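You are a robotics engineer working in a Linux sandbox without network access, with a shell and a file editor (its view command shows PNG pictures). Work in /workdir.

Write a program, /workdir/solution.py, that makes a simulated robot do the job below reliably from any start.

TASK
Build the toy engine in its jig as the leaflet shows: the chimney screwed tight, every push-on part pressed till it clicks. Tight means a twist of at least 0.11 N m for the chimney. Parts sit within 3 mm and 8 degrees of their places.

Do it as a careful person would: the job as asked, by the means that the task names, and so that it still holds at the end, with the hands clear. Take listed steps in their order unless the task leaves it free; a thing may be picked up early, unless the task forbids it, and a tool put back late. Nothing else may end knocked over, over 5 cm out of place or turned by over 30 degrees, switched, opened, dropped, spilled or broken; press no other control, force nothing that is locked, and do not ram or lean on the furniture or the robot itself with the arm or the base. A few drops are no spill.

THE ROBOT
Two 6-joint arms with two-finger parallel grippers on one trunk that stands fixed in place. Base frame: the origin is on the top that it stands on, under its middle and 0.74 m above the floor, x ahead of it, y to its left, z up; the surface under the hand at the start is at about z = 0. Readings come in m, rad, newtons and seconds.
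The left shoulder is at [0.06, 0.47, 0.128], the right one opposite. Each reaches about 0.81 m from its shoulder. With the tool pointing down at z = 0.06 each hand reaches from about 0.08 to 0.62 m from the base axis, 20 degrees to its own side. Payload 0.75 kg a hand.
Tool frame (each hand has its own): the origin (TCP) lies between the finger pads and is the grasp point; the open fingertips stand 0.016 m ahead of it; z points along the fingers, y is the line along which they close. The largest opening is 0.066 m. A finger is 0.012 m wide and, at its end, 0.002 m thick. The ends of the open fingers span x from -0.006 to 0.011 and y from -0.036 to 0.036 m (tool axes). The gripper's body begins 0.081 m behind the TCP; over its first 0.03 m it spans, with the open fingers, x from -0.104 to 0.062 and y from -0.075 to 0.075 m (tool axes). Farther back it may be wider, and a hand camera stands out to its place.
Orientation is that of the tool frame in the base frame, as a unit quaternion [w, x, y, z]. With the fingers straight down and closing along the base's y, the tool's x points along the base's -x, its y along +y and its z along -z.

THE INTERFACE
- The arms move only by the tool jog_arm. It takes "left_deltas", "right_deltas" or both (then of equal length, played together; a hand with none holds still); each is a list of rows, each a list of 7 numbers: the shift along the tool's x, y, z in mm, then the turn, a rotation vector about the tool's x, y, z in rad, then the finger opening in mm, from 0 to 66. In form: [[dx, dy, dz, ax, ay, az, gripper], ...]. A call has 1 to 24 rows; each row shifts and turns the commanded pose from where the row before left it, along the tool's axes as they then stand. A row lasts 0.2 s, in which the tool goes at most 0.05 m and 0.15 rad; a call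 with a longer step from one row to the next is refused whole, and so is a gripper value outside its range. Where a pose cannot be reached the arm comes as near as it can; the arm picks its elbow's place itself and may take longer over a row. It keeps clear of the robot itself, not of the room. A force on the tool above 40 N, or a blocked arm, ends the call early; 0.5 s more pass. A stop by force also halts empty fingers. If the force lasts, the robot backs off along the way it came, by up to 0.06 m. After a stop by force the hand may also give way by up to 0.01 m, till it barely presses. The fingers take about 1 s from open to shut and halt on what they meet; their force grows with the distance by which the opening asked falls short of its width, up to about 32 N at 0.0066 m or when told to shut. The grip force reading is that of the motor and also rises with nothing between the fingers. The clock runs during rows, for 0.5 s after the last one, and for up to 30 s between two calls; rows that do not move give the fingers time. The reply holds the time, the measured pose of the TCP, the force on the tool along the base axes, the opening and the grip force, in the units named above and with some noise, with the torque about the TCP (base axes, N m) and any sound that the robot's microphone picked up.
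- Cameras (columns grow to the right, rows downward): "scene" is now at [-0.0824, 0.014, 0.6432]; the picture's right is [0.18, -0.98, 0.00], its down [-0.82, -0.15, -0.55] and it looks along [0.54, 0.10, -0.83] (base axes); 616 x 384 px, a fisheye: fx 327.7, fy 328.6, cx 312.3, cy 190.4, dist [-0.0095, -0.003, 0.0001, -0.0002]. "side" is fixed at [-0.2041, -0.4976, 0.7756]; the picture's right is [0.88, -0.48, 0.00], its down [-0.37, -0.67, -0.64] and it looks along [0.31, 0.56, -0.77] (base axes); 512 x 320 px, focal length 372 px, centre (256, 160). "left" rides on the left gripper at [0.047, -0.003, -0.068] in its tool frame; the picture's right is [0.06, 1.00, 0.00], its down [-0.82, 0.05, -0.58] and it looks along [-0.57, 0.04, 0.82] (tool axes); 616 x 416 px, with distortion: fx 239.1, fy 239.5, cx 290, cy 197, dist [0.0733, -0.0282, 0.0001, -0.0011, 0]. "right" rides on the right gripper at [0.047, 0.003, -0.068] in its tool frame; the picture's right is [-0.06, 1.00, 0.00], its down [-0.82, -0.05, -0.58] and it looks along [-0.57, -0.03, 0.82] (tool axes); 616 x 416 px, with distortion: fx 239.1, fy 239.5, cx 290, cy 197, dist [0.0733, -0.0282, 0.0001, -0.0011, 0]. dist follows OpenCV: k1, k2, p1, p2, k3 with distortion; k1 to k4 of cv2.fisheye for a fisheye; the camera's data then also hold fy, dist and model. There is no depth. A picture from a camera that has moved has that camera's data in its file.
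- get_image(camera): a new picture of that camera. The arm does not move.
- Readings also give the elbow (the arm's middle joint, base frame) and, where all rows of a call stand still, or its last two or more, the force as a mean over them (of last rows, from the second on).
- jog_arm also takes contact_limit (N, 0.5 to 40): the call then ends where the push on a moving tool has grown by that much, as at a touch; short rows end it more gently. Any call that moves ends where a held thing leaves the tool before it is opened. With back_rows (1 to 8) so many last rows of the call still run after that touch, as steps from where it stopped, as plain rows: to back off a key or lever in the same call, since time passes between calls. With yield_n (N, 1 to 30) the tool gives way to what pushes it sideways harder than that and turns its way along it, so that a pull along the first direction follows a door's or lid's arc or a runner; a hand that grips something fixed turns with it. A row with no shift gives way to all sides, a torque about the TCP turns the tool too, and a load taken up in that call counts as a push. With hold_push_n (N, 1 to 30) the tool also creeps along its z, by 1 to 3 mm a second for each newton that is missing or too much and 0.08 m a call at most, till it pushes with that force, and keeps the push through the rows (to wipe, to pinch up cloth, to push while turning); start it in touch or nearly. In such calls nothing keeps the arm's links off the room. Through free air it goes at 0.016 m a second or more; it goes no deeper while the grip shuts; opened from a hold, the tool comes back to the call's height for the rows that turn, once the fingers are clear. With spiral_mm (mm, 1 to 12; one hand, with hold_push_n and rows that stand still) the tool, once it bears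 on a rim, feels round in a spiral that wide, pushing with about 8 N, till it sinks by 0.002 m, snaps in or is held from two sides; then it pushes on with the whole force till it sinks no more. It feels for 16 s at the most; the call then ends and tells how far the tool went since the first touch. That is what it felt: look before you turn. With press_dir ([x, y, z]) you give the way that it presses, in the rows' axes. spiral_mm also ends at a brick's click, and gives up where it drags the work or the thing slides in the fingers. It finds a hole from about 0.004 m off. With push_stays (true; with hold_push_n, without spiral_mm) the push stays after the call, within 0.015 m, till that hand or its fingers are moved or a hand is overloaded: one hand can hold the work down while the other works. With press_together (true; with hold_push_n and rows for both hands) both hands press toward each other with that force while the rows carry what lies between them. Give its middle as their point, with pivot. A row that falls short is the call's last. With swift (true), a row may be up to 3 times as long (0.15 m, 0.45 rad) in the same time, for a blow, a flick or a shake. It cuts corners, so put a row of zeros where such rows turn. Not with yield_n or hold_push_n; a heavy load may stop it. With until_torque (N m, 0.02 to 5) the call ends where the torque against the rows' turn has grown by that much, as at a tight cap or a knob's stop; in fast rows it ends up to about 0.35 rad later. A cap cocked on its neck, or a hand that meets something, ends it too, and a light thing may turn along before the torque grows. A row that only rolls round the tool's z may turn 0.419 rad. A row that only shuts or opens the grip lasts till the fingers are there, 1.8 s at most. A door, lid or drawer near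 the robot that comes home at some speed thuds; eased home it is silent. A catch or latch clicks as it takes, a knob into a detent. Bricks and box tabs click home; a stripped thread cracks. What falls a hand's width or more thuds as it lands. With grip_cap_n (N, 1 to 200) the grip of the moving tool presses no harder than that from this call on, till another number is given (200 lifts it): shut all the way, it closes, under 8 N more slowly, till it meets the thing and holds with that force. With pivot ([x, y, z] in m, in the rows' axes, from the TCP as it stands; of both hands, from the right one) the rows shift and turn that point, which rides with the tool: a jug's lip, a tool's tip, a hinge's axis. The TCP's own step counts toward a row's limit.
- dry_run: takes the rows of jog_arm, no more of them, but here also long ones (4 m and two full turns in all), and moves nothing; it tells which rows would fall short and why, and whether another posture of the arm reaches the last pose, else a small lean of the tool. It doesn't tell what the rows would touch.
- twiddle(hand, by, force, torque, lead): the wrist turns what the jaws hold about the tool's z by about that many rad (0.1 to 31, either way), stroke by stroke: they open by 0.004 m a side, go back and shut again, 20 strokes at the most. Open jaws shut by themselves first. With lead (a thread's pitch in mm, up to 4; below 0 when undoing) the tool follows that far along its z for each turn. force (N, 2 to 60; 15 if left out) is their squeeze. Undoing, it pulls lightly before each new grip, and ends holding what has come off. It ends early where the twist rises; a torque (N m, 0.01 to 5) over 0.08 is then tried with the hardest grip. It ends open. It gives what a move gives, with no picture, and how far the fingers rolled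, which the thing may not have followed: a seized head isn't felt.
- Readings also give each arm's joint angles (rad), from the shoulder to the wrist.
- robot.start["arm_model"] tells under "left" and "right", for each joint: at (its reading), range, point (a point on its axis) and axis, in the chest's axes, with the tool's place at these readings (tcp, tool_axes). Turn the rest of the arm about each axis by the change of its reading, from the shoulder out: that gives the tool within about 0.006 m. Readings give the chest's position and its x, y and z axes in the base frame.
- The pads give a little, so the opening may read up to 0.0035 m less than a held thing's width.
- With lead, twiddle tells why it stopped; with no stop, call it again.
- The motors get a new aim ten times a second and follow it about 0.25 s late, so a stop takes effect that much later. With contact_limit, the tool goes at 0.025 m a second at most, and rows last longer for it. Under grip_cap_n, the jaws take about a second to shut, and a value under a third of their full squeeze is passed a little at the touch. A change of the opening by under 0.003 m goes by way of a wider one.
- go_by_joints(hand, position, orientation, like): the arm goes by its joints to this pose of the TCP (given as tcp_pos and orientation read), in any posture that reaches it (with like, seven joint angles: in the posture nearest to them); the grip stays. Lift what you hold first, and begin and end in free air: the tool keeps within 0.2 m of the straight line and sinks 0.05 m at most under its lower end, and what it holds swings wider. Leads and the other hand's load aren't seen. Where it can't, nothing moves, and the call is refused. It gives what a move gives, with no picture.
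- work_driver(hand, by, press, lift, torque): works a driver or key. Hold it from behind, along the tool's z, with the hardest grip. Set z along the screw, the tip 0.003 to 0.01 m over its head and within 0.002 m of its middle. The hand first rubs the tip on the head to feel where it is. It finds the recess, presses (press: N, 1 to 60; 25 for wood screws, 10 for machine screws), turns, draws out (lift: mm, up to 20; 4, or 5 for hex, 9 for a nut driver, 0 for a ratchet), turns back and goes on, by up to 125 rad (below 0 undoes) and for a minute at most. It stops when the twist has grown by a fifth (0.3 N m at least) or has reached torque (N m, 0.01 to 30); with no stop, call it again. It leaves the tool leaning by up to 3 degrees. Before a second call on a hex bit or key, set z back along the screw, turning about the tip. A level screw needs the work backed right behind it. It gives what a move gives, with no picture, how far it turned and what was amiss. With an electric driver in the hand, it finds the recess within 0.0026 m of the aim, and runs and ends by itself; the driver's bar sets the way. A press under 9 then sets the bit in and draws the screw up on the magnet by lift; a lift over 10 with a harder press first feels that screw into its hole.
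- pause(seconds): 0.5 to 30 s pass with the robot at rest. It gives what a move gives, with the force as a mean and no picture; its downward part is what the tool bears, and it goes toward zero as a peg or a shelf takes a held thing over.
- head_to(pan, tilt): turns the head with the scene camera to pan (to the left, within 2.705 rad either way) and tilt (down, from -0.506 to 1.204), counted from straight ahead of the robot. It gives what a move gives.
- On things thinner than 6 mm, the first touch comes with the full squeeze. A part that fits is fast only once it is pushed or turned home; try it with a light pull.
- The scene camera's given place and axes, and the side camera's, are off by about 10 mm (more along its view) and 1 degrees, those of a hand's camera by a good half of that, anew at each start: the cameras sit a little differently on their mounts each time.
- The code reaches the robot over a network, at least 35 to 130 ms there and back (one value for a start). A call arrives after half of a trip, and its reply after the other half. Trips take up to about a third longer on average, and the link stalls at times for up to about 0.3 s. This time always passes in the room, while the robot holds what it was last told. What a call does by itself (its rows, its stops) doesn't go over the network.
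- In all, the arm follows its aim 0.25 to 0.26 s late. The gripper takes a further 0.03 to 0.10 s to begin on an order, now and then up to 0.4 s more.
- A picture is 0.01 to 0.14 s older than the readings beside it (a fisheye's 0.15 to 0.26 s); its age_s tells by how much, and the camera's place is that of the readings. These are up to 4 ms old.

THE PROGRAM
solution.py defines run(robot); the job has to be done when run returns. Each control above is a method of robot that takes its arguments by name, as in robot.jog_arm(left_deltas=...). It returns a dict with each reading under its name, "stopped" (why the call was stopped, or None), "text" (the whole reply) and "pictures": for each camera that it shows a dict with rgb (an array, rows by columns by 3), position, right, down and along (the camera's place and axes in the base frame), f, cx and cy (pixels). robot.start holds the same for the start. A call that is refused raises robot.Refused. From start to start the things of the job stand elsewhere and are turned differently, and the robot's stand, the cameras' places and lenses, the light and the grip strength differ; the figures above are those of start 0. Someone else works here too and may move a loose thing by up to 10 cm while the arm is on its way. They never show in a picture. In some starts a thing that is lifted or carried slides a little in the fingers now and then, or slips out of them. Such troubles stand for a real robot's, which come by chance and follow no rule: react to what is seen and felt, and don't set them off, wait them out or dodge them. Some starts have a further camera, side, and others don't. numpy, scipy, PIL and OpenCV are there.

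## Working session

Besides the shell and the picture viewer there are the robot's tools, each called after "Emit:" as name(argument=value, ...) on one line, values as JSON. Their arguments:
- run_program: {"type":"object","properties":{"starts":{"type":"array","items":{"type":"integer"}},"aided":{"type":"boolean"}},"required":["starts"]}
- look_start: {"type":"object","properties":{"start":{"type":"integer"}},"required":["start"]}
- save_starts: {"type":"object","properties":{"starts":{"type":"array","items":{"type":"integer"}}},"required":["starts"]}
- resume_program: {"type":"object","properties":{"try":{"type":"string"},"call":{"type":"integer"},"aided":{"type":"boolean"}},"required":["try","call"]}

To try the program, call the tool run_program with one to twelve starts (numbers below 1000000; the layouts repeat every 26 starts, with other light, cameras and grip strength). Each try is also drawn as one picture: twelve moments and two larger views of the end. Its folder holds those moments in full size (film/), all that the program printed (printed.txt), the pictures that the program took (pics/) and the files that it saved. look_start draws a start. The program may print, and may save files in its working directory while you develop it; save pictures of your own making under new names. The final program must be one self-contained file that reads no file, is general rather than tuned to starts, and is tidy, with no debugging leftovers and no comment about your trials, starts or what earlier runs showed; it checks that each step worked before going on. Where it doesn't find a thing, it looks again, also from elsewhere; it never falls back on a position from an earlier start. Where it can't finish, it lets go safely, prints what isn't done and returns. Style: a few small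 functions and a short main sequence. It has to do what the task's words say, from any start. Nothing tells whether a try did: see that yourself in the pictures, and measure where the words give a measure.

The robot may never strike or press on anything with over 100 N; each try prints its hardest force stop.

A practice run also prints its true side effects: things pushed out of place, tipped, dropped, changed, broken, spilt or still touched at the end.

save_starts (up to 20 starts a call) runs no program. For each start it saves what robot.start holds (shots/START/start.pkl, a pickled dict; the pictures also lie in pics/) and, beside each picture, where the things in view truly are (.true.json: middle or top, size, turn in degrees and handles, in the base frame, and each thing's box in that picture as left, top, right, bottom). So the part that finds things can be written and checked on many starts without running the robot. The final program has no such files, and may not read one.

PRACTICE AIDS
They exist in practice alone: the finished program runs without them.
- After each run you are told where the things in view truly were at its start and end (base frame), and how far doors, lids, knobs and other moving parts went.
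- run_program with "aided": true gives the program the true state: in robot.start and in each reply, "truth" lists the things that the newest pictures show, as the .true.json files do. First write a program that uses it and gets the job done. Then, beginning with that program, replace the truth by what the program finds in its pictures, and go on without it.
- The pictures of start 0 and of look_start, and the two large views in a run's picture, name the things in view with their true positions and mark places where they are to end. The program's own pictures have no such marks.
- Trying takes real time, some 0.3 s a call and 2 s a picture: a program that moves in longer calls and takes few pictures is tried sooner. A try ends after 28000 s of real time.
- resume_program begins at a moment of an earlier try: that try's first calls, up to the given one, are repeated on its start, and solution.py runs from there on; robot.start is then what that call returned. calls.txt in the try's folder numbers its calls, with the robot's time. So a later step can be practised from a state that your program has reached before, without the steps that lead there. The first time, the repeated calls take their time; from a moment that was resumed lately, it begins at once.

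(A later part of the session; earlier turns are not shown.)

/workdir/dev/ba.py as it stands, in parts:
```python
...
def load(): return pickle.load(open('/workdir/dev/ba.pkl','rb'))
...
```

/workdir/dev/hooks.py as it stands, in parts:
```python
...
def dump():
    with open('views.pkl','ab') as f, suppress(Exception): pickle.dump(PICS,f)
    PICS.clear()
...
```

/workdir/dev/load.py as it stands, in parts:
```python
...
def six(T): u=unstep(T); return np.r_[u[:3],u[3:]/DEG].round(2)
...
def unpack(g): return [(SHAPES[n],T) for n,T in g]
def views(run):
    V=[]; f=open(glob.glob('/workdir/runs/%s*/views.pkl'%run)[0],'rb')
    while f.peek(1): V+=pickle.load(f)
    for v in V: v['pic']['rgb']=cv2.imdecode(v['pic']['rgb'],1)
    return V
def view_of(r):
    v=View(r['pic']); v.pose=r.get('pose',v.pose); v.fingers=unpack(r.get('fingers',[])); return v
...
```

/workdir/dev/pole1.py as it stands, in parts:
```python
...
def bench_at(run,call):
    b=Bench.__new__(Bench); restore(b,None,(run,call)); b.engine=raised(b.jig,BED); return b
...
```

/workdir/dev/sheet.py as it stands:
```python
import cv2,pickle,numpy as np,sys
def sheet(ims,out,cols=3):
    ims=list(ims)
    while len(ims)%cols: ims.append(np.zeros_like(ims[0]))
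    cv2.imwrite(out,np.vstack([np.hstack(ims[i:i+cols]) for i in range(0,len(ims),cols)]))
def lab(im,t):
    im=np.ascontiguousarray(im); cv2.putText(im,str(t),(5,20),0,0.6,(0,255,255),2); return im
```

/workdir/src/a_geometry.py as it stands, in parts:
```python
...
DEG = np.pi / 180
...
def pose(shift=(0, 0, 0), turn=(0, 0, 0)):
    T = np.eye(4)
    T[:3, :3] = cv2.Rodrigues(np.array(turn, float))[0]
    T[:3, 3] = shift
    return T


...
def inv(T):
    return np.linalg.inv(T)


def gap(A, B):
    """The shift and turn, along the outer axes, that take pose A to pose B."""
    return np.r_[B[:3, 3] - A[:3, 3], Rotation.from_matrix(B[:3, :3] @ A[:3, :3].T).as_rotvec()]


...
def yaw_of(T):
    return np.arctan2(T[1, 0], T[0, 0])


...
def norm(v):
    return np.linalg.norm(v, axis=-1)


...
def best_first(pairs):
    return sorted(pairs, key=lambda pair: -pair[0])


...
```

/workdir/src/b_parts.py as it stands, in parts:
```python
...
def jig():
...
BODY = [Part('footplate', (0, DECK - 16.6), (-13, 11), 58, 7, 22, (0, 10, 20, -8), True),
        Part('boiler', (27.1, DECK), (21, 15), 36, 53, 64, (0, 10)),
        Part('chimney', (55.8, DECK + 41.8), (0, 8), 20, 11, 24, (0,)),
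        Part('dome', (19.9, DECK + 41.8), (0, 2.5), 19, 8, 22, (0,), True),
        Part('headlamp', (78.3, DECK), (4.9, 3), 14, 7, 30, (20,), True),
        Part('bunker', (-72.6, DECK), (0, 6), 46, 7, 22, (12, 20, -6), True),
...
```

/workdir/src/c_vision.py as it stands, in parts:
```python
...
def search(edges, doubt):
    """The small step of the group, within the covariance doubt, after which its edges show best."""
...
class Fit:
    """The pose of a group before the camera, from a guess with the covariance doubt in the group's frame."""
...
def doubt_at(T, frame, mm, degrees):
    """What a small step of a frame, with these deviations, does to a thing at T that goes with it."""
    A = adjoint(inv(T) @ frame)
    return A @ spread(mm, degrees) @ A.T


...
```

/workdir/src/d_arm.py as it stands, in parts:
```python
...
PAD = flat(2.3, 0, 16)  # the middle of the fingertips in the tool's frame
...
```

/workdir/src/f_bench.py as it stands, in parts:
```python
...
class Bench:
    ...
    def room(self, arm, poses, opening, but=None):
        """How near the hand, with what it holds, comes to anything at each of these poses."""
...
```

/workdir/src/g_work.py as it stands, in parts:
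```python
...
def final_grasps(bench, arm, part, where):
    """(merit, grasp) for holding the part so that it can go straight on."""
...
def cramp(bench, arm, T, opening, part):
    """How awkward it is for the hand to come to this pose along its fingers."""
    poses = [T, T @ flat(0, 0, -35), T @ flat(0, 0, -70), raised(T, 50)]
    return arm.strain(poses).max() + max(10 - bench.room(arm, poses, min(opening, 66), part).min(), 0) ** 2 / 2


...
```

View /workdir/pics/t.png

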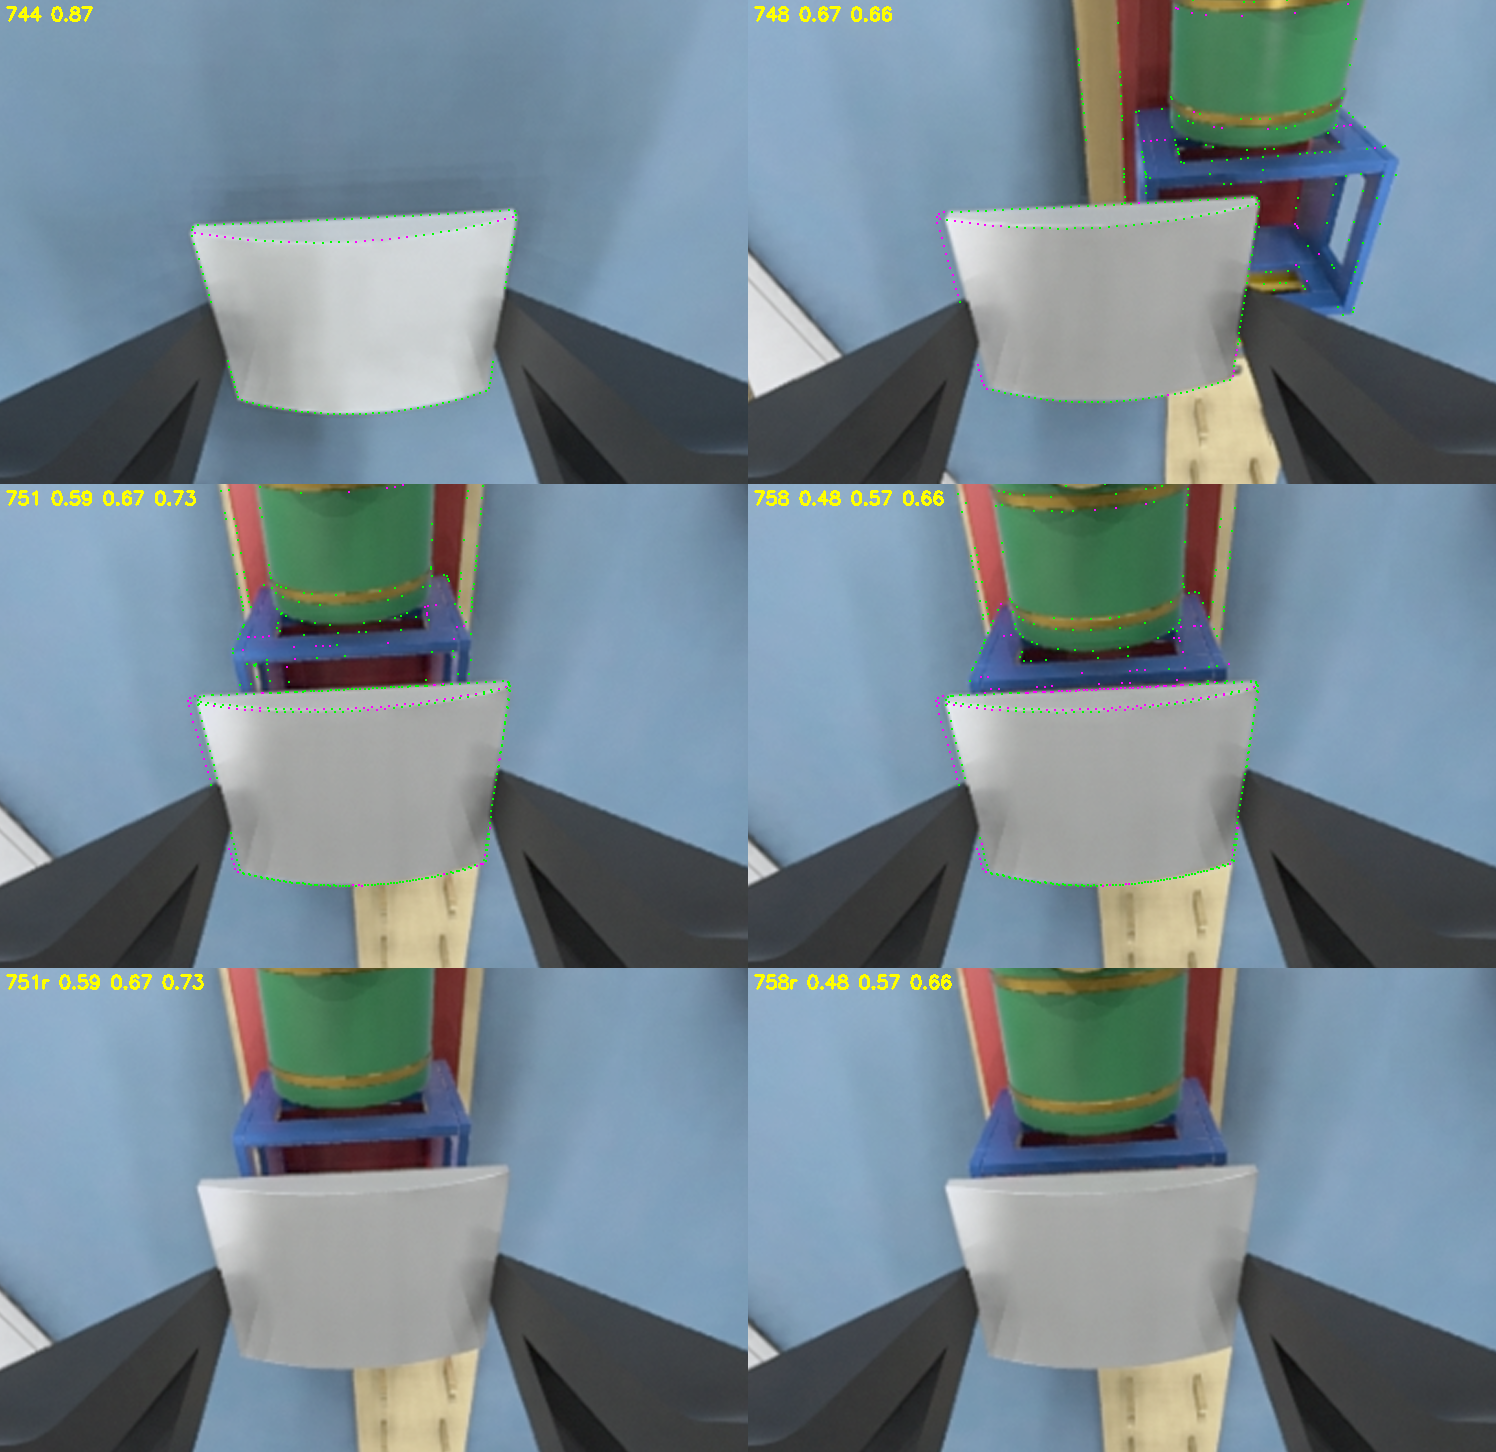

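```bash
cd /workdir && cat > dev/slide1.py <<'EOF'
import os; os.chdir('/tmp')
exec(open('/workdir/dev/load.py').read())
import re
def cases(run):
    log=open(glob.glob('/workdir/runs/%s*/log.txt'%run)[0]).read()
    calls={int(m[1]):m[2] for m in re.finditer(r'^\[(\d+)\] held (.*)',log,re.M)}
    st=pickle.load(open(sorted(glob.glob('/workdir/runs/%s*/ck_*.pkl'%run))[0],'rb'))[1]
    mounts=[a['mount'] for a in st['arms']]
    for r in views(run):
        if r['call'] in calls and r['fits']:
            f=r['fits'][0]; fing=r['fingers'][0][1]
            mount=min(mounts,key=lambda M:abs((M@fing)[:3,:3]-np.eye(3)).max())
            yield r,f,mount,calls[r['call']]
if __name__=='__main__':
  out=[]
  for run in sorted(glob.glob('/workdir/runs/05[4789]*')):
    run=os.path.basename(run)
    for r,f,mount,line in cases(run):
        d=np.array([float(x) for x in re.findall(r'-?[\d.]+',line.split('] [')[-1])])
        if norm(d[:3])>2.0 or abs(d[4])>2.5:
            out.append((run,r,mount))
            v=view_of(r); held=mount@f['guess']; g=unpack(f['group']); o=unpack(f['others'])
            fit=Fit(v,g,f['guess'],doubt_at(held,PAD,(5,.3,5),(.4,7.5,.4)),o)
            fit2=Fit(v,g,fit.pose,doubt_at(held,PAD,(3,.3,3),(.4,4,.4)),o)
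            S=lambda F:six(inv(PAD)@mount@F@inv(held)@PAD)[[0,1,2,4]]
            old=[x for x in r['fits'] if x['group'][0][0]==f['group'][0][0] and len(x['group'])==1]
            print(run[9:],r['call'],f['group'][0][0],'old',*[('%.2f'%x['quality'],S(x['pose']).round(1).tolist()) for x in old],'| wide %.2f'%fit.quality,S(fit.pose),'| again %.2f'%fit2.quality,S(fit2.pose),flush=True)
  pickle.dump(out,open('/tmp/slides.pkl','wb'))
EOF
time python dev/slide1.py
```

```text
192 731 roof old ('0.72', [0.4, 0.1, 2.6, 0.5]) | wide 0.72 [0.41 0.06 2.68 0.5 ] | again 0.72 [0.41 0.07 2.69 0.49]
224 465 footplate old ('0.15', [-0.4, -0.6, -1.9, -5.7]) ('0.69', [-1.6, -0.2, -0.1, -20.0]) | wide 0.69 [ -1.69  -0.2   -0.06 -20.01] | again 0.71 [ -1.58  -0.28  -0.32 -19.72]
380 110 chassis old ('0.51', [-1.7, -0.1, -1.8, -0.2]) ('0.51', [-1.7, -0.1, -1.8, -0.2]) | wide 0.51 [-1.73 -0.11 -1.79 -0.21] | again 0.51 [-1.74 -0.11 -1.79 -0.21]
26003 316 cell old ('0.74', [1.2, 0.2, -1.8, -0.9]) | wide 0.74 [ 0.7   0.08 -1.15 -2.77] | again 0.76 [ 0.69  0.13 -1.17 -2.89]
26015 204 wheelset old ('0.71', [-0.0, -0.0, 4.4, -0.1]) | wide 0.73 [-0.13 -0.01  4.59  1.02] | again 0.73 [-0.16 -0.01  4.61  1.27]
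26015 262 motor old ('0.48', [-0.6, 0.3, -0.5, 0.1]) ('0.57', [-0.2, 0.1, -2.2, -0.7]) | wide 0.56 [-0.18  0.06 -2.26 -0.74] | again 0.56 [-0.15  0.07 -2.32 -0.71]
26015 666 bunker old ('0.85', [0.7, -0.0, 2.7, -1.1]) | wide 0.85 [ 0.66 -0.01  2.77 -1.12] | again 0.85 [ 0.66 -0.01  2.77 -1.12]
26017 456 chimney old ('0.57', [-0.4, -0.3, -0.8, -0.1]) ('0.65', [0.8, -0.4, -1.8, 1.3]) | wide 0.64 [ 0.69 -0.22 -1.72  1.27] | again 0.65 [ 0.78 -0.3  -1.81  1.33]
26017 673 bunker old ('0.28', [-0.2, -0.0, -0.0, 0.1]) ('0.79', [0.3, -0.1, 2.4, -0.3]) | wide 0.79 [ 0.26 -0.05  2.35 -0.33] | again 0.79 [ 0.26 -0.06  2.36 -0.33]
26018 205 wheelset old ('0.70', [-0.6, -0.1, 3.0, -0.1]) | wide 0.71 [-0.74 -0.1   3.17  0.49] | again 0.72 [-0.74 -0.1   3.19  0.7 ]
26024 280 weight old ('0.31', [-0.9, 0.7, -1.7, -0.3]) ('0.32', [-0.7, 0.6, -2.1, -0.2]) | wide 0.29 [ 0.12  0.22 -3.17  0.81] | again 0.31 [ 0.02  0.3  -3.05  0.7 ]
26005 402 footplate old ('0.72', [-0.0, 0.0, 1.8, -1.6]) | wide 0.72 [-0.06  0.01  1.77 -1.67] | again 0.72 [-0.07  0.    1.78 -1.68]
26005 408 footplate old ('0.39', [-0.2, 0.1, -0.2, -0.3]) ('0.76', [-0.3, -0.0, 2.6, -3.1]) | wide 0.76 [-0.32 -0.01  2.64 -3.07] | again 0.76 [-0.32 -0.02  2.64 -3.07]
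26010 372 footplate old ('0.75', [-0.2, -0.0, 1.9, -1.8]) | wide 0.75 [-0.2  -0.01  1.99 -1.82] | again 0.75 [-0.2  -0.02  1.99 -1.81]
26010 748 roof old ('0.67', [1.6, -0.6, 2.0, 0.1]) | wide 0.79 [ 0.41  0.04  3.98 -2.32] | again 0.79 [ 0.39  0.04  4.01 -2.37]
26010 758 roof old ('0.48', [-0.0, -0.0, 0.0, 0.0]) ('0.57', [-1.2, 0.7, 2.0, -2.6]) | wide 0.48 [-1.87  0.11  3.13 -4.21] | again 0.49 [-1.88  0.16  3.13 -4.22]
26026 86 chassis old ('0.55', [0.2, 0.0, 3.4, 0.1]) ('0.55', [0.1, 0.0, 3.5, 0.0]) | wide 0.55 [0.13 0.02 3.5  0.03] | again 0.55 [0.13 0.02 3.5  0.03]
26026 102 chassis old ('0.51', [0.6, 0.2, 3.4, 1.4]) ('0.57', [0.4, 0.0, 4.7, 0.5]) | wide 0.57 [0.42 0.   4.72 0.53] | again 0.57 [ 0.41 -0.    4.74  0.52]
26026 445 chimney old ('0.58', [-0.3, -0.4, -0.8, -0.6]) ('0.68', [1.5, -0.4, -2.4, 1.4]) | wide 0.67 [ 1.39 -0.2  -2.35  1.22] | again 0.68 [ 1.47 -0.3  -2.4   1.34]
26026 689 bunker old ('0.79', [0.5, 0.0, 2.5, -0.7]) | wide 0.79 [ 0.49 -0.    2.56 -0.74] | again 0.79 [ 0.48 -0.01  2.57 -0.74]
real	0m19.073s
user	0m18.041s
sys	0m0.808s
```

```bash
cd /workdir && grep "survey weight" runs/05[4789]*/log.txt | cut -c1-120; cat > /tmp/w.py <<'EOF'
exec(open('/workdir/dev/pole1.py').read().split("if __name__")[0])
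for run in sorted(glob.glob('/workdir/runs/05[14789]*')+glob.glob('/workdir/runs/04[789]*')):
  for name in ('weight','cab','roof','bunker'):
    if not os.path.exists(run+'/log.txt'): continue
    m=re.search(r'\[(\d+)\] CHECKPOINT before '+name,open(run+'/log.txt').read())
    if not m or not os.path.exists(run+'/ck_%s.pkl'%m[1]): continue
    b=bench_at(os.path.basename(run),int(m[1])); part=b.todo[0]
    if part not in b.loose: continue
    arm=sorted(b.arms,key=lambda arm:(arm.pivots[0]@b.jig[:3,0])*(1 if part in BODY else -1))[1]
    G=best_first((m-cramp(b,arm,g.part@g.tool,g.width+12,part),g) for m,g in final_grasps(b,arm,part,b.loose[part]))
    best={}
    for m,g in G: best.setdefault(int(yaw_of(inv(b.jig)@g.part)/DEG),(round(float(m),1),round(float(b.room(arm,[g.part@g.tool],g.width+12,part)[0]),1)))
    if name=='weight' or abs(list(best)[0])>60: print(os.path.basename(run),int(run.split('start')[1])%26,name,best)
EOF
python /tmp/w.py
```

```text
runs/054_start179/log.txt:[70] survey weight 0.41 [344.4 170.61 0. 0. 0. -63.26]
runs/054_start181/log.txt:[67] survey weight 0.38 [289.41 132.42 0. 0. 0. -75.7 ]
runs/054_start186/log.txt:[70] survey weight 0.33 [324.3 243.29 0. 0. 0. -71.31]
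runs/054_start192/log.txt:[70] survey weight 0.36 [199.23 230.17 0. -0. -0. -94.59]
runs/054_start224/log.txt:[90] survey weight 0.52 [ 51.93 -199.15 0. 0. 0. 175.11]
runs/054_start250/log.txt:[90] survey weight 0.48 [ 53.69 -199.12 0. 0. 0. 176.26]
runs/057_start203/log.txt:[70] survey weight 0.27 [210.88 247.16 0. 0. 0. -68.18]
runs/057_start328/log.txt:[90] survey weight 0.47 [ 53.44 -199.4 0. 0. 0. 173.56]
runs/057_start354/log.txt:[90] survey weight 0.51 [ 53.76 -199.51 0. 0. 0. 172.51]
runs/057_start380/log.txt:[90] survey weight 0.51 [ 53.36 -201.03 0. 0. 0. 170.69]
runs/058_start26000/log.txt:[70] survey weight 0.36 [248.31 269.73 0. 0. 0. -56.12]
runs/058_start26003/log.txt:[70] survey weight 0.32 [314.84 227.78 0. 0. 0. -68.28]
runs/058_start26015/log.txt:[70] survey weight 0.28 [218.84 271.01 0. 0. 0. -81.96]
runs/058_start26017/log.txt:[70] survey weight 0.4 [257.58 281.04 0. 0. 0. -75.77]
runs/058_start26018/log.txt:[70] survey weight 0.3 [278.77 250.1 0. 0. 0. -88.31]
runs/058_start26024/log.txt:[70] survey weight 0.44 [270.64 160.92 0. 0. 0. -83.9 ]
runs/059_start26005/log.txt:[70] survey weight 0.34 [199.16 201.12 0. 0. 0. -77.85]
runs/059_start26010/log.txt:[67] survey weight 0.43 [200.83 232.97 0. 0. 0. -87.89]
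runs/059_start26016/log.txt:[90] survey weight 0.54 [ 51.85 -199.7 0. 0. 0. 174.45]
runs/059_start26020/log.txt:[70] survey weight 0.49 [332.68 218.7 0. 0. 0. -79.96]
runs/059_start26026/log.txt:[70] survey weight 0.33 [251.24 271.66 0. 0. 0. -55.71]
runs/059_start26052/log.txt:[70] survey weight 0.43 [251.97 270.1 0. 0. 0. -55.15]
047_start131 1 weight {-1: (25.0, 25.5), 88: (23.5, 28.2), -91: (23.4, 28.2), 178: (21.9, 25.5)}
047_start132 2 weight {34: (24.4, 14.8), -55: (24.0, 16.0), 124: (22.8, 15.9), -145: (22.5, 14.8)}
047_start136 6 weight {23: (24.6, 30.0), -66: (23.8, 30.0), 113: (23.0, 30.0), -156: (22.3, 30.0)}
047_start136 6 cab {-152: (22.3, 17.2), 27: (12.8, 5.2)}
047_start149 19 weight {21: (24.6, 19.8), -68: (23.8, 26.2), 111: (23.0, 26.3), -158: (22.2, 19.8)}
048_start134 4 weight {12: (24.8, 30.0), -77: (23.6, 30.0), 102: (23.2, 30.0), -167: (22.1, 30.0)}
048_start137 7 weight {-7: (24.9, 30.0), 82: (23.6, 30.0), -97: (23.3, 30.0), 172: (22.0, 30.0)}
048_start138 8 weight {15: (24.7, 30.0), -74: (23.7, 30.0), -164: (22.1, 30.0), 105: (21.1, 30.0)}
048_start139 9 weight {-9: (24.8, 23.9), 80: (23.6, 30.0), -99: (23.3, 30.0), 170: (22.0, 23.9)}
048_start146 16 weight {83: (21.5, 14.9), -96: (21.3, 14.7), 173: (18.5, 8.3), -6: (3.0, 8.8)}
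049_start140 10 weight {15: (24.0, 8.8), -74: (23.7, 13.3), 105: (23.2, 13.3), -164: (21.4, 8.8)}
049_start141 11 weight {0: (25.0, 27.4), -89: (23.4, 30.0), 90: (23.4, 30.0), -179: (21.9, 27.7)}
049_start142 12 weight {0: (24.8, 9.5), 90: (23.4, 19.6), -89: (23.0, 19.6), -179: (21.3, 9.5)}
049_start143 13 weight {35: (24.4, 14.7), -54: (24.1, 13.9), 125: (22.8, 13.9), -144: (22.5, 14.7)}
049_start154 24 weight {9: (22.8, 30.0), -80: (21.6, 16.7), 99: (21.3, 30.0), -170: (20.0, 24.8)}
049_start172 16 weight {-95: (21.3, 14.9), 84: (20.6, 15.1), 174: (18.5, 8.3), -5: (0.6, 8.8)}
051_start158 2 weight {39: (24.3, 14.7), -50: (24.1, 15.3), 129: (22.7, 15.3), -140: (22.5, 14.7)}
051_start170 14 weight {18: (24.7, 27.1), -71: (23.7, 30.0), 108: (23.1, 30.0), -161: (22.2, 27.2)}
051_start175 19 weight {24: (24.6, 21.6), -65: (23.9, 28.1), 114: (23.0, 28.2), -155: (22.3, 21.6)}
051_start177 21 weight {22: (24.6, 11.8), -67: (23.8, 17.1), 112: (23.0, 17.0), -157: (22.2, 11.8)}
051_start178 22 weight {21: (24.6, 30.0), -68: (23.8, 30.0), 111: (23.0, 28.0), -158: (22.2, 30.0)}
051_start198 16 weight {-134: (20.7, 10.3), 135: (20.1, 9.0), -44: (1.8, 8.8), 45: (1.8, 8.8)}
054_start179 23 weight {26: (24.5, 30.0), -63: (23.9, 30.0), 116: (23.0, 30.0), -153: (22.3, 30.0)}
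054_start179 23 bunker {165: (22.1, 14.2), -14: (-17.9, 0.8)}
054_start181 25 weight {13: (24.8, 30.0), -76: (23.7, 30.0), 103: (23.2, 21.5), -166: (22.1, 30.0)}
054_start186 4 weight {18: (24.7, 30.0), -71: (23.7, 30.0), 108: (23.1, 30.0), -161: (22.2, 30.0)}
054_start192 10 weight {-5: (24.2, 8.8), 84: (23.5, 15.3), -95: (23.3, 15.3), 174: (21.2, 8.8)}
054_start224 16 weight {84: (21.5, 15.6), -95: (21.3, 15.4), 174: (18.5, 8.3), -5: (0.7, 8.8)}
054_start250 16 weight {85: (21.5, 15.1), -94: (21.3, 14.9), 175: (18.5, 8.3), -4: (2.1, 8.8)}
057_start203 21 weight {22: (24.6, 13.0), -67: (23.8, 18.4), 112: (23.0, 18.4), -157: (22.2, 13.0)}
057_start328 16 weight {82: (21.6, 14.9), -97: (21.3, 14.8), 172: (18.6, 8.3), -7: (2.0, 8.8)}
057_start354 16 weight {81: (21.6, 14.7), -98: (21.3, 14.6), 171: (18.6, 8.3), -8: (2.9, 8.8)}
057_start380 16 weight {79: (21.6, 14.4), -100: (21.2, 14.3), 169: (18.6, 8.3), -10: (2.6, 8.8)}
058_start26000 0 weight {34: (24.4, 30.0), -55: (24.0, 30.0), 124: (22.8, 21.0), -145: (22.4, 30.0)}
058_start26003 3 weight {21: (24.6, 27.6), -68: (23.8, 15.2), 111: (23.0, 15.2), -158: (22.2, 28.2)}
058_start26015 15 weight {7: (24.9, 23.9), -82: (23.6, 30.0), 97: (23.3, 30.0), -172: (22.0, 23.9)}
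058_start26017 17 weight {13: (24.8, 14.9), -76: (23.7, 19.6), -166: (22.1, 15.2), 103: (21.2, 17.7)}
058_start26017 17 bunker {152: (22.3, 18.4), -27: (20.4, 7.1)}
058_start26018 18 weight {1: (25.0, 30.0), -88: (23.4, 30.0), 91: (23.4, 30.0), -178: (21.9, 30.0)}
058_start26024 24 weight {6: (22.9, 29.8), -83: (21.5, 15.3), 96: (21.3, 30.0), -173: (20.0, 24.7)}
059_start26005 5 weight {12: (24.1, 8.8), -77: (23.3, 9.2), 102: (22.9, 9.3), -167: (21.4, 8.8)}
059_start26010 10 weight {1: (24.3, 8.8), -88: (23.4, 16.9), 91: (23.4, 16.8), -178: (21.1, 8.8)}
059_start26016 16 weight {83: (21.5, 14.8), -96: (21.3, 14.6), 173: (18.5, 8.3), -6: (6.9, 8.8)}
059_start26020 20 weight {10: (24.8, 19.5), -79: (23.6, 24.4), -169: (22.0, 19.8), 100: (21.2, 22.3)}
059_start26026 0 weight {34: (24.4, 30.0), -55: (24.0, 30.0), 124: (22.8, 23.1), -145: (22.4, 30.0)}
059_start26052 0 weight {35: (24.4, 30.0), -54: (24.0, 30.0), 125: (22.8, 24.7), -144: (22.5, 30.0)}
```

```bash
cd /workdir && python - <<'EOF'
import json,glob
for f in sorted(glob.glob('shots/*/pics/*scene*.true.json'))[:3]:
    d=json.load(open(f)); d=d['things'] if isinstance(d,dict) else d
    print([t for t in d if 'weight' in t['name']])
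EOF
cat > dev/slide2.py <<'EOF'
exec(open('/workdir/dev/slide1.py').read().split("if __name__")[0])
import sys
for run in sorted(glob.glob('/workdir/runs/05[789]*'))[int(sys.argv[1])::2]:
    run=os.path.basename(run)
    for r,f,mount,line in cases(run):
        v=view_of(r); held=mount@f['guess']; g=unpack(f['group']); o=unpack(f['others'])
        old=[x for x in r['fits'] if x['group'][0][0]==f['group'][0][0] and len(x['group'])==1]
        chosen=old[-1] if old[-1]['quality']>old[0]['quality']+.08 else old[0]
        wide=Fit(v,g,f['guess'],doubt_at(held,PAD,(5,.4,5),(.4,7.5,.4)),o)
        S=lambda F:six(inv(PAD)@mount@F@inv(held)@PAD)[[0,1,2,4]]
        moved=norm(gap(f['guess'],f['pose'])[:3])
        new=wide.pose if wide.quality>f['quality']+.08/max(1,moved) else f['pose']
        if norm(S(new)-S(chosen['pose']))>.6:
            print(run[9:],r['call'],f['group'][0][0],'old',*[('%.2f'%x['quality'],S(x['pose']).round(1).tolist()) for x in old],'| wide %.2f'%wide.quality,S(wide.pose),'TAKEN' if new is wide.pose else 'not',flush=True)
EOF
time (python dev/slide2.py 0 & python dev/slide2.py 1; wait)
```

```text
[{'name': 'ballast weight', 'centre': [0.251, 0.272, 0.011], 'size': [0.022, 0.022, 0.022], 'yaw': -56.0, 'tilt': 0, 'foot_top_z': [0.0, 0.022], 'box': [224, 198, 238, 212]}]
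[{'name': 'ballast weight', 'centre': [0.226, 0.245, 0.011], 'size': [0.022, 0.022, 0.022], 'yaw': -91.0, 'tilt': 0, 'foot_top_z': [0.0, 0.022], 'box': [281, 113, 295, 128]}]
[{'name': 'ballast weight', 'centre': [0.2, 0.229, 0.011], 'size': [0.022, 0.022, 0.022], 'yaw': -86.0, 'tilt': 0, 'foot_top_z': [0.0, 0.022], 'box': [224, 253, 238, 267]}]
328 667 dome old ('0.72', [-0.0, 0.0, -0.1, 0.0]) | wide 0.81 [ 0.37 -0.1  -0.97  0.14] TAKEN
354 359 weight old ('0.56', [0.0, 0.1, 0.0, -0.0]) ('0.64', [0.5, -0.1, -1.7, -1.0]) | wide 0.65 [ 0.47 -0.06 -1.58 -0.99] TAKEN
26017 456 chimney old ('0.57', [-0.4, -0.3, -0.8, -0.1]) ('0.65', [0.8, -0.4, -1.8, 1.3]) | wide 0.64 [ 0.71 -0.27 -1.74  1.29] not
26024 363 cell old ('0.54', [-0.0, 0.1, 0.0, -0.0]) ('0.66', [0.2, 0.7, -0.1, 1.1]) | wide 0.62 [ 0.41  0.44 -0.41  1.67] TAKEN
26010 748 roof old ('0.67', [1.6, -0.6, 2.0, 0.1]) | wide 0.79 [ 0.41  0.04  3.98 -2.32] TAKEN
26010 758 roof old ('0.48', [-0.0, -0.0, 0.0, 0.0]) ('0.57', [-1.2, 0.7, 2.0, -2.6]) | wide 0.48 [-1.79  0.18  2.99 -3.98] not
26016 742 headlamp old ('0.54', [-0.1, 0.8, -0.4, 0.2]) ('0.70', [-1.2, 1.0, -0.6, -5.5]) | wide 0.43 [ 1.43  0.21 -2.9  -0.93] not
26026 102 chassis old ('0.51', [0.6, 0.2, 3.4, 1.4]) ('0.57', [0.4, 0.0, 4.7, 0.5]) | wide 0.57 [0.42 0.   4.72 0.53] TAKEN
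26026 577 dome old ('0.62', [-0.2, -0.2, -0.3, 0.2]) | wide 0.71 [ 0.52 -0.24 -2.04  0.07] TAKEN
26026 587 dome old ('0.62', [0.0, -0.0, 0.0, -0.0]) | wide 0.75 [ 0.85 -0.01 -2.19  0.8 ] TAKEN
26026 620 headlamp old ('0.57', [-0.4, -0.0, -0.4, -0.2]) ('0.62', [-0.1, -0.0, -1.2, -2.3]) | wide 0.73 [-0.6  -0.    0.15 -6.36] TAKEN
26026 623 headlamp old ('0.58', [0.0, -0.0, -0.1, -0.2]) ('0.65', [-1.6, 0.4, 3.6, -0.6]) | wide 0.66 [-1.49  0.11  3.31 -1.2 ] TAKEN
26052 446 chimney old ('0.60', [0.4, -0.3, -0.4, -0.4]) | wide 0.74 [ 1.84 -0.15 -1.57  1.52] TAKEN
26052 450 chimney old ('0.62', [0.2, -0.0, -0.2, 0.3]) | wide 0.74 [ 1.37  0.09 -1.1   1.88] TAKEN
real	0m56.122s
user	1m45.841s
sys	0m2.478s
```

```bash
cd /workdir && for p in chimney:dome dome:headlamp headlamp:bunker; do echo == $p; for f in runs/05[4789]*/log.txt; do if grep -q "before ${p#*:}" $f; then echo -n "${f:14:6} "; sed -n "/CHECKPOINT before ${p%:*}/,/CHECKPOINT before ${p#*:}/p" $f | grep -E "held|relaxed|push|snap" | python -c "
import sys,re
L=sys.stdin.read().split('\n'); o=[]
for l in L:
    n=re.findall(r'-?[\d.]+',l)[1:]
    if 'held' in l: o.append('/'.join(n[:-6])+('(%s %s %s)'%(n[-6],n[-4],n[-2]) if max(abs(float(x)) for x in n[-6:])>.6 else ''))
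    if 'relaxed' in l: o.append('REL '+' '.join(n[:3]+n[4:5]))
    if 'push' in l: last='PUSH '+' '.join(n[:4]+n[5:6])
print(*o,last)"; fi; done; done
```

```text
== chimney:dome
179/lo 0.65 0.67 0.66 0.66 0.69 REL 0.48 0.24 4.83 -0.37 PUSH 8 0.1 0.52 4.95 0.06
181/lo 0.59/0.62(0.4 1.34 -0.84) 0.65 0.57/0.58 0.59/0.6 0.62 REL 0.25 0.07 4.95 -0.48 PUSH 8 0.56 -0.32 4.77 0.03
186/lo 0.66(1. 0.37 -1.29) 0.69 0.66 0.65 0.63 REL -2.02 0.52 11.18 0.68 0.66 0.68 REL -0.35 0.03 4.56 -0.25 PUSH 8 -0.43 -0.34 4.89 0.04
192/lo 0.63(0.97 1. -1.16) 0.63 0.61 0.63 0.61 REL 0.37 0.01 4.53 -0.31 PUSH 8 0.94 -0.46 4.27 -0.13
203/lo 0.65(1.23 0.83 -0.98) 0.66 0.61 0.63 0.62 REL 0.2 0.11 4.4 -0.32 PUSH 8 0.16 0.24 4.6 0.03
328/lo 0.63(0.08 1.24 -0.28) 0.65 0.65 0.67 0.68 REL -0.31 0.19 4.58 0.05 PUSH 8 -0.17 -0.05 5.02 0.33
354/lo 0.68(0.64 0.76 -1.18) 0.71 0.68 0.67 0.69 REL 0.55 0.04 4.73 -0.44 PUSH 8 0.6 0.28 4.92 -0.06
380/lo 0.62(0.38 0.77 -0.59) 0.66 0.64 0.67 0.7 REL 0.4 -0.47 4.85 -0.26 PUSH 8 0.59 -0.58 5.08 0.11
26003/ 0.6(0.02 0.69 0.05) 0.66 0.69 0.73 0.73 REL -0.23 0.26 4.62 0.13 PUSH 8 -0.06 0.49 4.56 0.49
26015/ 0.66(0.75 0.74 -0.95) 0.68 0.67 0.68 0.66(-0.12 -0.35 -0.93) REL -2.93 0.55 10.56 -0.07 0.68 0.69 REL -0.43 0.13 4.47 0.23 PUSH 8 -0.08 -0.09 4.2 0.01
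26017/ 0.57/0.65(0.98 1.76 -1.33) 0.63 0.6 0.65 0.63 REL -0.13 -0.13 5.06 -0.12 PUSH 8 0.19 0.26 4.9 0.28
26018/ 0.69 0.71 0.69 0.7 0.68 REL 0.99 -0.77 5.16 -0.3 PUSH 8 1.41 -0.99 5.44 -0.07
26024/ 0.65(-0.26 1.84 -0.87) 0.66 0.65 0.67 0.64 REL 0.41 0.02 4.86 -0.53 PUSH 8 0.69 -0.28 4.7 -0.08
26005/ 0.58/0.61(0.3 0.69 0.14) 0.58/0.61 0.58/0.55 0.63 0.65 REL -0.02 -0.07 4.74 -0.16 PUSH 8 -0.13 -0.24 4.23 -0.16
26010/ 0.6/0.61(0.58 0.87 -0.81) 0.64 0.63 0.63 0.64 REL 0.53 -0.06 4.58 -0.68 PUSH 8 0.39 0.01 4.14 -0.35
26016/ 0.57/0.59(0.08 0.05 -0.38) 0.61 0.6 0.66 0.66 REL 1. 1.44 5.05 -0.09 PUSH 8 1.26 1.38 5.05 -0.14
26020/ 0.6/0.6(-0.02 1.4 -1.26) 0.68 0.69 0.67 0.67 REL 0.34 -0.07 5.12 -0.43 PUSH 8 0.42 0.14 5.34 -0.23
26026/ 0.58/0.68(1.69 2.34 -1.38) 0.66 0.65 0.67 0.67 REL 0.21 0.04 4.82 -0.47 PUSH 8 0.52 -0.08 4.8 0.11
26052/ 0.6 0.62 0.7 0.72 0.73 REL -0.08 0.01 4.7 0.08 PUSH 8 0.13 0.11 4.44 0.02
== dome:headlamp
179/lo 0.73 0.64 0.63 0.68 PUSH 8 0.03 0.04 -0.07 -0.02
181/lo 0.71 0.68 0.67 0.62 PUSH 12 1.19 0.11 0.79 0.01
186/lo 0.75 0.68 0.75 0.82 PUSH 4 0.89 -0.21 1.19 -0.08
192/lo 0.72 0.63 0.61 0.7 PUSH 8 0.41 -0.2 1.05 -0.17
203/lo 0.65(-0.72 0.53 -0.17) 0.59/0.62 0.56/0.66(0.81 1.72 -0.49) 0.77 0.72 0.73 0.72(-0.21 0.35 -0.03) 0.59/0.61 0.69 0.75 PUSH 8 0. 0.66 0.91 -0.01
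328/lo 0.72 0.65 0.65 0.72 PUSH 8 0.34 -0.62 0.18 -0.46
354/lo 0.75 0.66 0.7 0.82 PUSH 4 1.07 -0.13 1.04 -0.33
380/lo 0.78 0.68 0.75 0.83 PUSH 8 1.68 0.59 0.91 -0.42
26003/ 0.74(-0.51 1.22 -0.75) 0.7 0.73 0.79 PUSH 8 0.91 0.03 0.63 -0.32
26015/ 0.73(0.23 0.77 -0.34) 0.72 0.78 0.8 PUSH 4 0.83 -0.06 1.15 -0.54
26017/ 0.69 0.67 0.61 0.7 PUSH 8 1.38 -0.13 0.7 -0.16
26018/ 0.76 0.68 0.77 0.8 PUSH 4 0.16 -0.09 0.84 -0.26
26024/ 0.8(0.4 0.96 -0.48) 0.76 0.79 0.82 PUSH 4 0.47 -0.67 0.8 -0.15
26005/ 0.78(0.47 0.65 -0.33) 0.63 0.7 0.77 PUSH 4 0.5 -0.3 1.46 -0.44
26010/ 0.77 0.67 0.71 0.76 PUSH 8 0.04 0.17 1.45 -0.05
26016/ 0.72(-0.06 0.27 -0.04) 0.63 0.69 0.76 PUSH 4 1.48 -0.34 1.22 -0.37
26020/ 0.74(-0.83 0.02 0.25) 0.62 0.54/0.62 0.74 PUSH 4 1.47 -0.48 2.14 -0.31
26026/ 0.62 0.59/0.62 0.63 0.62 PUSH 4 0.22 -0.08 -0.69 -0.3
26052/ 0.82(-0.07 1.3 -0.72) 0.75 0.76 0.82 0.81 REL -2.6 1.57 8.57 0.45 0.84 PUSH 4 0.44 0.1 0.75 -0.68
== headlamp:bunker
179/lo 0.62(0.48 -0.66 0.05) 0.68 0.77 0.78 PUSH 4 1.02 -0.37 0.51 -0.37
181/lo 0.66 0.63 0.73 0.68 PUSH 4 0.56 0.33 0.49 -0.17
186/lo 0.65 0.65 0.74 0.71 PUSH 4 -0.17 -0.33 -0.62 0.1
192/lo 0.62 0.65 0.71 0.73 PUSH 4 0.28 -0.13 -0.02 -0.28
203/lo 0.45/0.45 0.56/0.56 0.7 0.72 PUSH 4 0.02 -0.38 -0.39 -0.44
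328/lo 0.72(0.03 0.57 -0.66) 0.69 0.77 0.8 PUSH 8 0.66 0.61 0.02 -0.2
354/lo 0.61 0.67 0.76 0.77 PUSH 4 0.25 -0.22 -0.25 0.08
380/lo 0.66 0.71 0.77 0.79 PUSH 8 0.22 0.82 -0.39 0.11
26003/ 0.62 0.63 0.72 0.73 PUSH 4 0.33 -0.29 0.26 -0.05
26015/ 0.7 0.69 0.75 0.76 PUSH 4 -0.18 -0.26 0.25 -0.14
26017/ 0.64 0.65(0.26 0.14 -0.61) 0.7 0.75 PUSH 4 0.65 -0.27 -0.18 -0.48
26018/ 0.64(-0.82 0.61 -0.45) 0.68 0.76 0.74 PUSH 4 0.03 -0.18 -0.35 -0.31
26024/ 0.67 0.7 0.79 0.8 PUSH 4 0.91 -0.54 0.76 0.3
26005/ 0.63(0.2 0.57 -0.61) 0.65 0.73 0.72 PUSH 4 -0.11 -0.68 -0.01 -0.61
26010/ 0.64(-0.79 0.44 0.18) 0.67 0.78 0.79 PUSH 8 0.97 0.04 0.15 -0.22
26016/ 0.54/0.7(0.97 0.59 -0.01) 0.77 0.46/0.45 0.59/0.63 0.72 0.71 PUSH 4 0.55 0.5 0.1 -0.16
26020/ 0.54/0.53 0.63 0.68 0.68 PUSH 4 0.18 0.2 1.3 -0.03
26026/ 0.57/0.62 0.58/0.65 0.63 0.6 0.71 0.72 PUSH 4 0.57 0.08 0.48 -0.3
26052/ 0.64(-0.8 0.49 0.96) 0.63 0.72 0.73 PUSH 8 0.16 -0.26 -0.41 0.24
```

```bash
cd /workdir && cat > /tmp/s3.py <<'EOF'
exec(open('/workdir/dev/slide1.py').read().split("if __name__")[0])
for run,r,mount in pickle.load(open('/tmp/slides.pkl','rb')):
    f=r['fits'][0]
    if f['group'][0][0]!='roof': continue
    v=view_of(r); held=mount@f['guess']; g=unpack(f['group']); o=unpack(f['others'])
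    S=lambda F:six(inv(PAD)@mount@F@inv(held)@PAD)[[0,1,2,4]]
    for y in (.3,.6,1.2):
        fit=Fit(v,g,f['guess'],doubt_at(held,PAD,(5,y,5),(.4,7.5,.4)),o); print(run,r['call'],y,round(fit.quality,2),S(fit.pose))
# synthetic slides: start from a guess that is off by a slide, see how often each policy gets back
rng=np.random.default_rng(int(sys.argv[1])); res=defaultdict(list)
def policy(v,g,o,mount,held,slack,kind):
    fits=[]
    for mm,y in {'old':((slack,min(slack,1.2)),(5,1.2)),'moved':((slack,min(slack,1.2)),(5,1.2)),'three':((slack,min(slack,1.2)),(5,1.2),(3,.3))}[kind]:
        fits.append(Fit(v,g,inv(mount)@held,doubt_at(held,PAD,(mm,y,mm),(.4,1.5*mm,.4)),o,mm>.5))
        moved=norm(gap(held,mount@fits[0].pose)[:3])
        if fits[0].quality>.6 and (kind=='old' or moved<1): break
    bonus=.08 if kind=='old' else .08*(moved<1)
    return mount@max(fits,key=lambda f:f.quality+bonus*(f is fits[0])).pose
for run in sorted(glob.glob('/workdir/runs/059*'))[int(sys.argv[1])::2]:
    for r,f,mount,line in cases(os.path.basename(run)):
        old=[x for x in r['fits'] if x['group'][0][0]==f['group'][0][0] and len(x['group'])==1]
        if len(old)==len(r['fits']): continue
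        true=mount@max(old,key=lambda x:x['quality'])['pose']; v=view_of(r); g=unpack(f['group']); o=unpack(f['others'])
        slide=PAD@pose((rng.normal()*.5,0,rng.uniform(1.5,5)),rng.normal()*2*DEG*Y)@inv(PAD); slack=rng.choice([1.33,.45])
        for kind in ('old','moved','three'):
            got=policy(v,g,o,mount,inv(slide)@true,slack,kind)
            res[kind,g[0][0] and f['group'][0][0]].append(norm(gap(true,got)[:3]))
for kind in ('old','moved','three'):
    print(kind,{n:'%d/%d'%((np.array(e)>1.2).sum(),len(e)) for (k,n),e in res.items() if k==kind},sum((np.array(e)>1.2).sum() for (k,n),e in res.items() if k==kind))
EOF
time (python /tmp/s3.py 0 & python /tmp/s3.py 1 | tail -3; wait)
```

```text
054_start192 731 0.3 0.72 [0.41 0.06 2.68 0.5 ]
054_start192 731 0.6 0.72 [0.41 0.07 2.68 0.49]
054_start192 731 1.2 0.72 [0.41 0.07 2.68 0.49]
059_start26010 748 0.3 0.79 [ 0.41  0.04  3.98 -2.32]
059_start26010 748 0.6 0.79 [ 0.42  0.05  3.97 -2.31]
059_start26010 748 1.2 0.79 [ 0.42  0.05  3.97 -2.31]
059_start26010 758 0.3 0.48 [-1.87  0.11  3.13 -4.21]
059_start26010 758 0.6 0.56 [-1.22  0.63  2.06 -2.75]
059_start26010 758 1.2 0.57 [-1.2   0.68  2.01 -2.65]
old {'chassis': '0/12', 'geared wheelset': '0/12', 'wheelset': '0/24', 'motor': '6/12', 'weight': '3/12', 'cell': '4/9', 'footplate': '1/9', 'boiler': '0/12', 'chimney': '6/12', 'dome': '5/9', 'headlamp': '3/9', 'bunker': '0/9', 'cab': '0/9', 'roof': '0/9'} 28
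moved {'chassis': '0/12', 'geared wheelset': '0/12', 'wheelset': '0/24', 'motor': '3/12', 'weight': '3/12', 'cell': '4/9', 'footplate': '0/9', 'boiler': '0/12', 'chimney': '5/12', 'dome': '5/9', 'headlamp': '2/9', 'bunker': '0/9', 'cab': '0/9', 'roof': '0/9'} 22
three {'chassis': '0/12', 'geared wheelset': '0/12', 'wheelset': '0/24', 'motor': '3/12', 'weight': '3/12', 'cell': '3/9', 'footplate': '0/9', 'boiler': '0/12', 'chimney': '5/12', 'dome': '4/9', 'headlamp': '2/9', 'bunker': '0/9', 'cab': '0/9', 'roof': '0/9'} 20
old {'chassis': '0/12', 'geared wheelset': '0/12', 'wheelset': '0/24', 'motor': '5/12', 'weight': '4/12', 'cell': '3/9', 'footplate': '0/9', 'boiler': '0/12', 'chimney': '9/12', 'dome': '4/11', 'headlamp': '7/9', 'bunker': '0/9', 'cab': '0/9', 'roof': '3/9'} 35
moved {'chassis': '0/12', 'geared wheelset': '0/12', 'wheelset': '0/24', 'motor': '1/12', 'weight': '3/12', 'cell': '1/9', 'footplate': '0/9', 'boiler': '0/12', 'chimney': '8/12', 'dome': '3/11', 'headlamp': '4/9', 'bunker': '0/9', 'cab': '0/9', 'roof': '2/9'} 22
three {'chassis': '0/12', 'geared wheelset': '0/12', 'wheelset': '0/24', 'motor': '2/12', 'weight': '3/12', 'cell': '1/9', 'footplate': '0/9', 'boiler': '0/12', 'chimney': '7/12', 'dome': '3/11', 'headlamp': '4/9', 'bunker': '0/9', 'cab': '0/9', 'roof': '2/9'} 22
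real	1m13.567s
user	2m22.375s
sys	0m2.891s
```

```bash
cd /workdir && cat > /tmp/s3.py <<'EOF'
exec(open('/workdir/dev/slide1.py').read().split("if __name__")[0])
rng=np.random.default_rng(int(sys.argv[1])); res=defaultdict(list)
KINDS=('moved','down','down+wide','down+always')
def policy(v,g,o,mount,held,slack,kind):
    fits=[]
    for mm in (slack,5):
        fits.append(Fit(v,g,inv(mount)@held,doubt_at(held,PAD,(min(mm,1.5) if 'down' in kind else mm,min(mm,1.2),mm),(.4,1.5*mm,.4)),o,mm>.5))
        moved=norm(gap(held,mount@fits[0].pose)[:3])
        if fits[0].quality>(.7 if 'wide' in kind else 1 if 'always' in kind else .6) and moved<1: break
    return mount@max(fits,key=lambda f:f.quality+.08*(moved<1)*(f is fits[0])).pose
for run in sorted(glob.glob('/workdir/runs/05[89]*'))[int(sys.argv[1])::2]:
    for r,f,mount,line in cases(os.path.basename(run)):
        name=f['group'][0][0]
        old=[x for x in r['fits'] if x['group'][0][0]==name and len(x['group'])==1]
        if len(old)==len(r['fits']) or name not in 'motor weight cell chimney dome headlamp roof': continue
        true=mount@max(old,key=lambda x:x['quality'])['pose']; v=view_of(r); g=unpack(f['group']); o=unpack(f['others'])
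        slide=PAD@pose((rng.normal()*.5,0,rng.uniform(1.5,5)),rng.normal()*2*DEG*Y)@inv(PAD); slack=rng.choice([1.33,.45])
        for kind in KINDS:
            got=policy(v,g,o,mount,inv(slide)@true,slack,kind)
            res[kind,name].append(norm(gap(true,got)[:2]))
for kind in KINDS:
    print(kind,{n:'%d/%d'%((np.array(e)>.8).sum(),len(e)) for (k,n),e in res.items() if k==kind},sum((np.array(e)>.8).sum() for (k,n),e in res.items() if k==kind),sum((np.array(e)>1.5).sum() for (k,n),e in res.items() if k==kind))
EOF
time (python /tmp/s3.py 0 & python /tmp/s3.py 1; wait)
```

```text
moved {'motor': '2/24', 'weight': '5/24', 'cell': '2/15', 'chimney': '11/22', 'dome': '3/15', 'headlamp': '6/15', 'roof': '0/15'} 29 5
down {'motor': '1/24', 'weight': '3/24', 'cell': '3/15', 'chimney': '5/22', 'dome': '2/15', 'headlamp': '6/15', 'roof': '0/15'} 20 3
down+wide {'motor': '1/24', 'weight': '3/24', 'cell': '3/15', 'chimney': '5/22', 'dome': '2/15', 'headlamp': '6/15', 'roof': '0/15'} 20 3
down+always {'motor': '1/24', 'weight': '3/24', 'cell': '3/15', 'chimney': '5/22', 'dome': '2/15', 'headlamp': '6/15', 'roof': '0/15'} 20 3
moved {'motor': '1/24', 'weight': '2/24', 'cell': '1/18', 'chimney': '15/24', 'dome': '2/20', 'headlamp': '5/18', 'roof': '1/18'} 27 13
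down {'motor': '1/24', 'weight': '1/24', 'cell': '0/18', 'chimney': '6/24', 'dome': '2/20', 'headlamp': '3/18', 'roof': '1/18'} 14 2
down+wide {'motor': '1/24', 'weight': '1/24', 'cell': '0/18', 'chimney': '6/24', 'dome': '2/20', 'headlamp': '1/18', 'roof': '1/18'} 12 2
down+always {'motor': '1/24', 'weight': '1/24', 'cell': '0/18', 'chimney': '6/24', 'dome': '2/20', 'headlamp': '1/18', 'roof': '1/18'} 12 2
real	1m1.314s
user	1m51.419s
sys	0m1.802s
```

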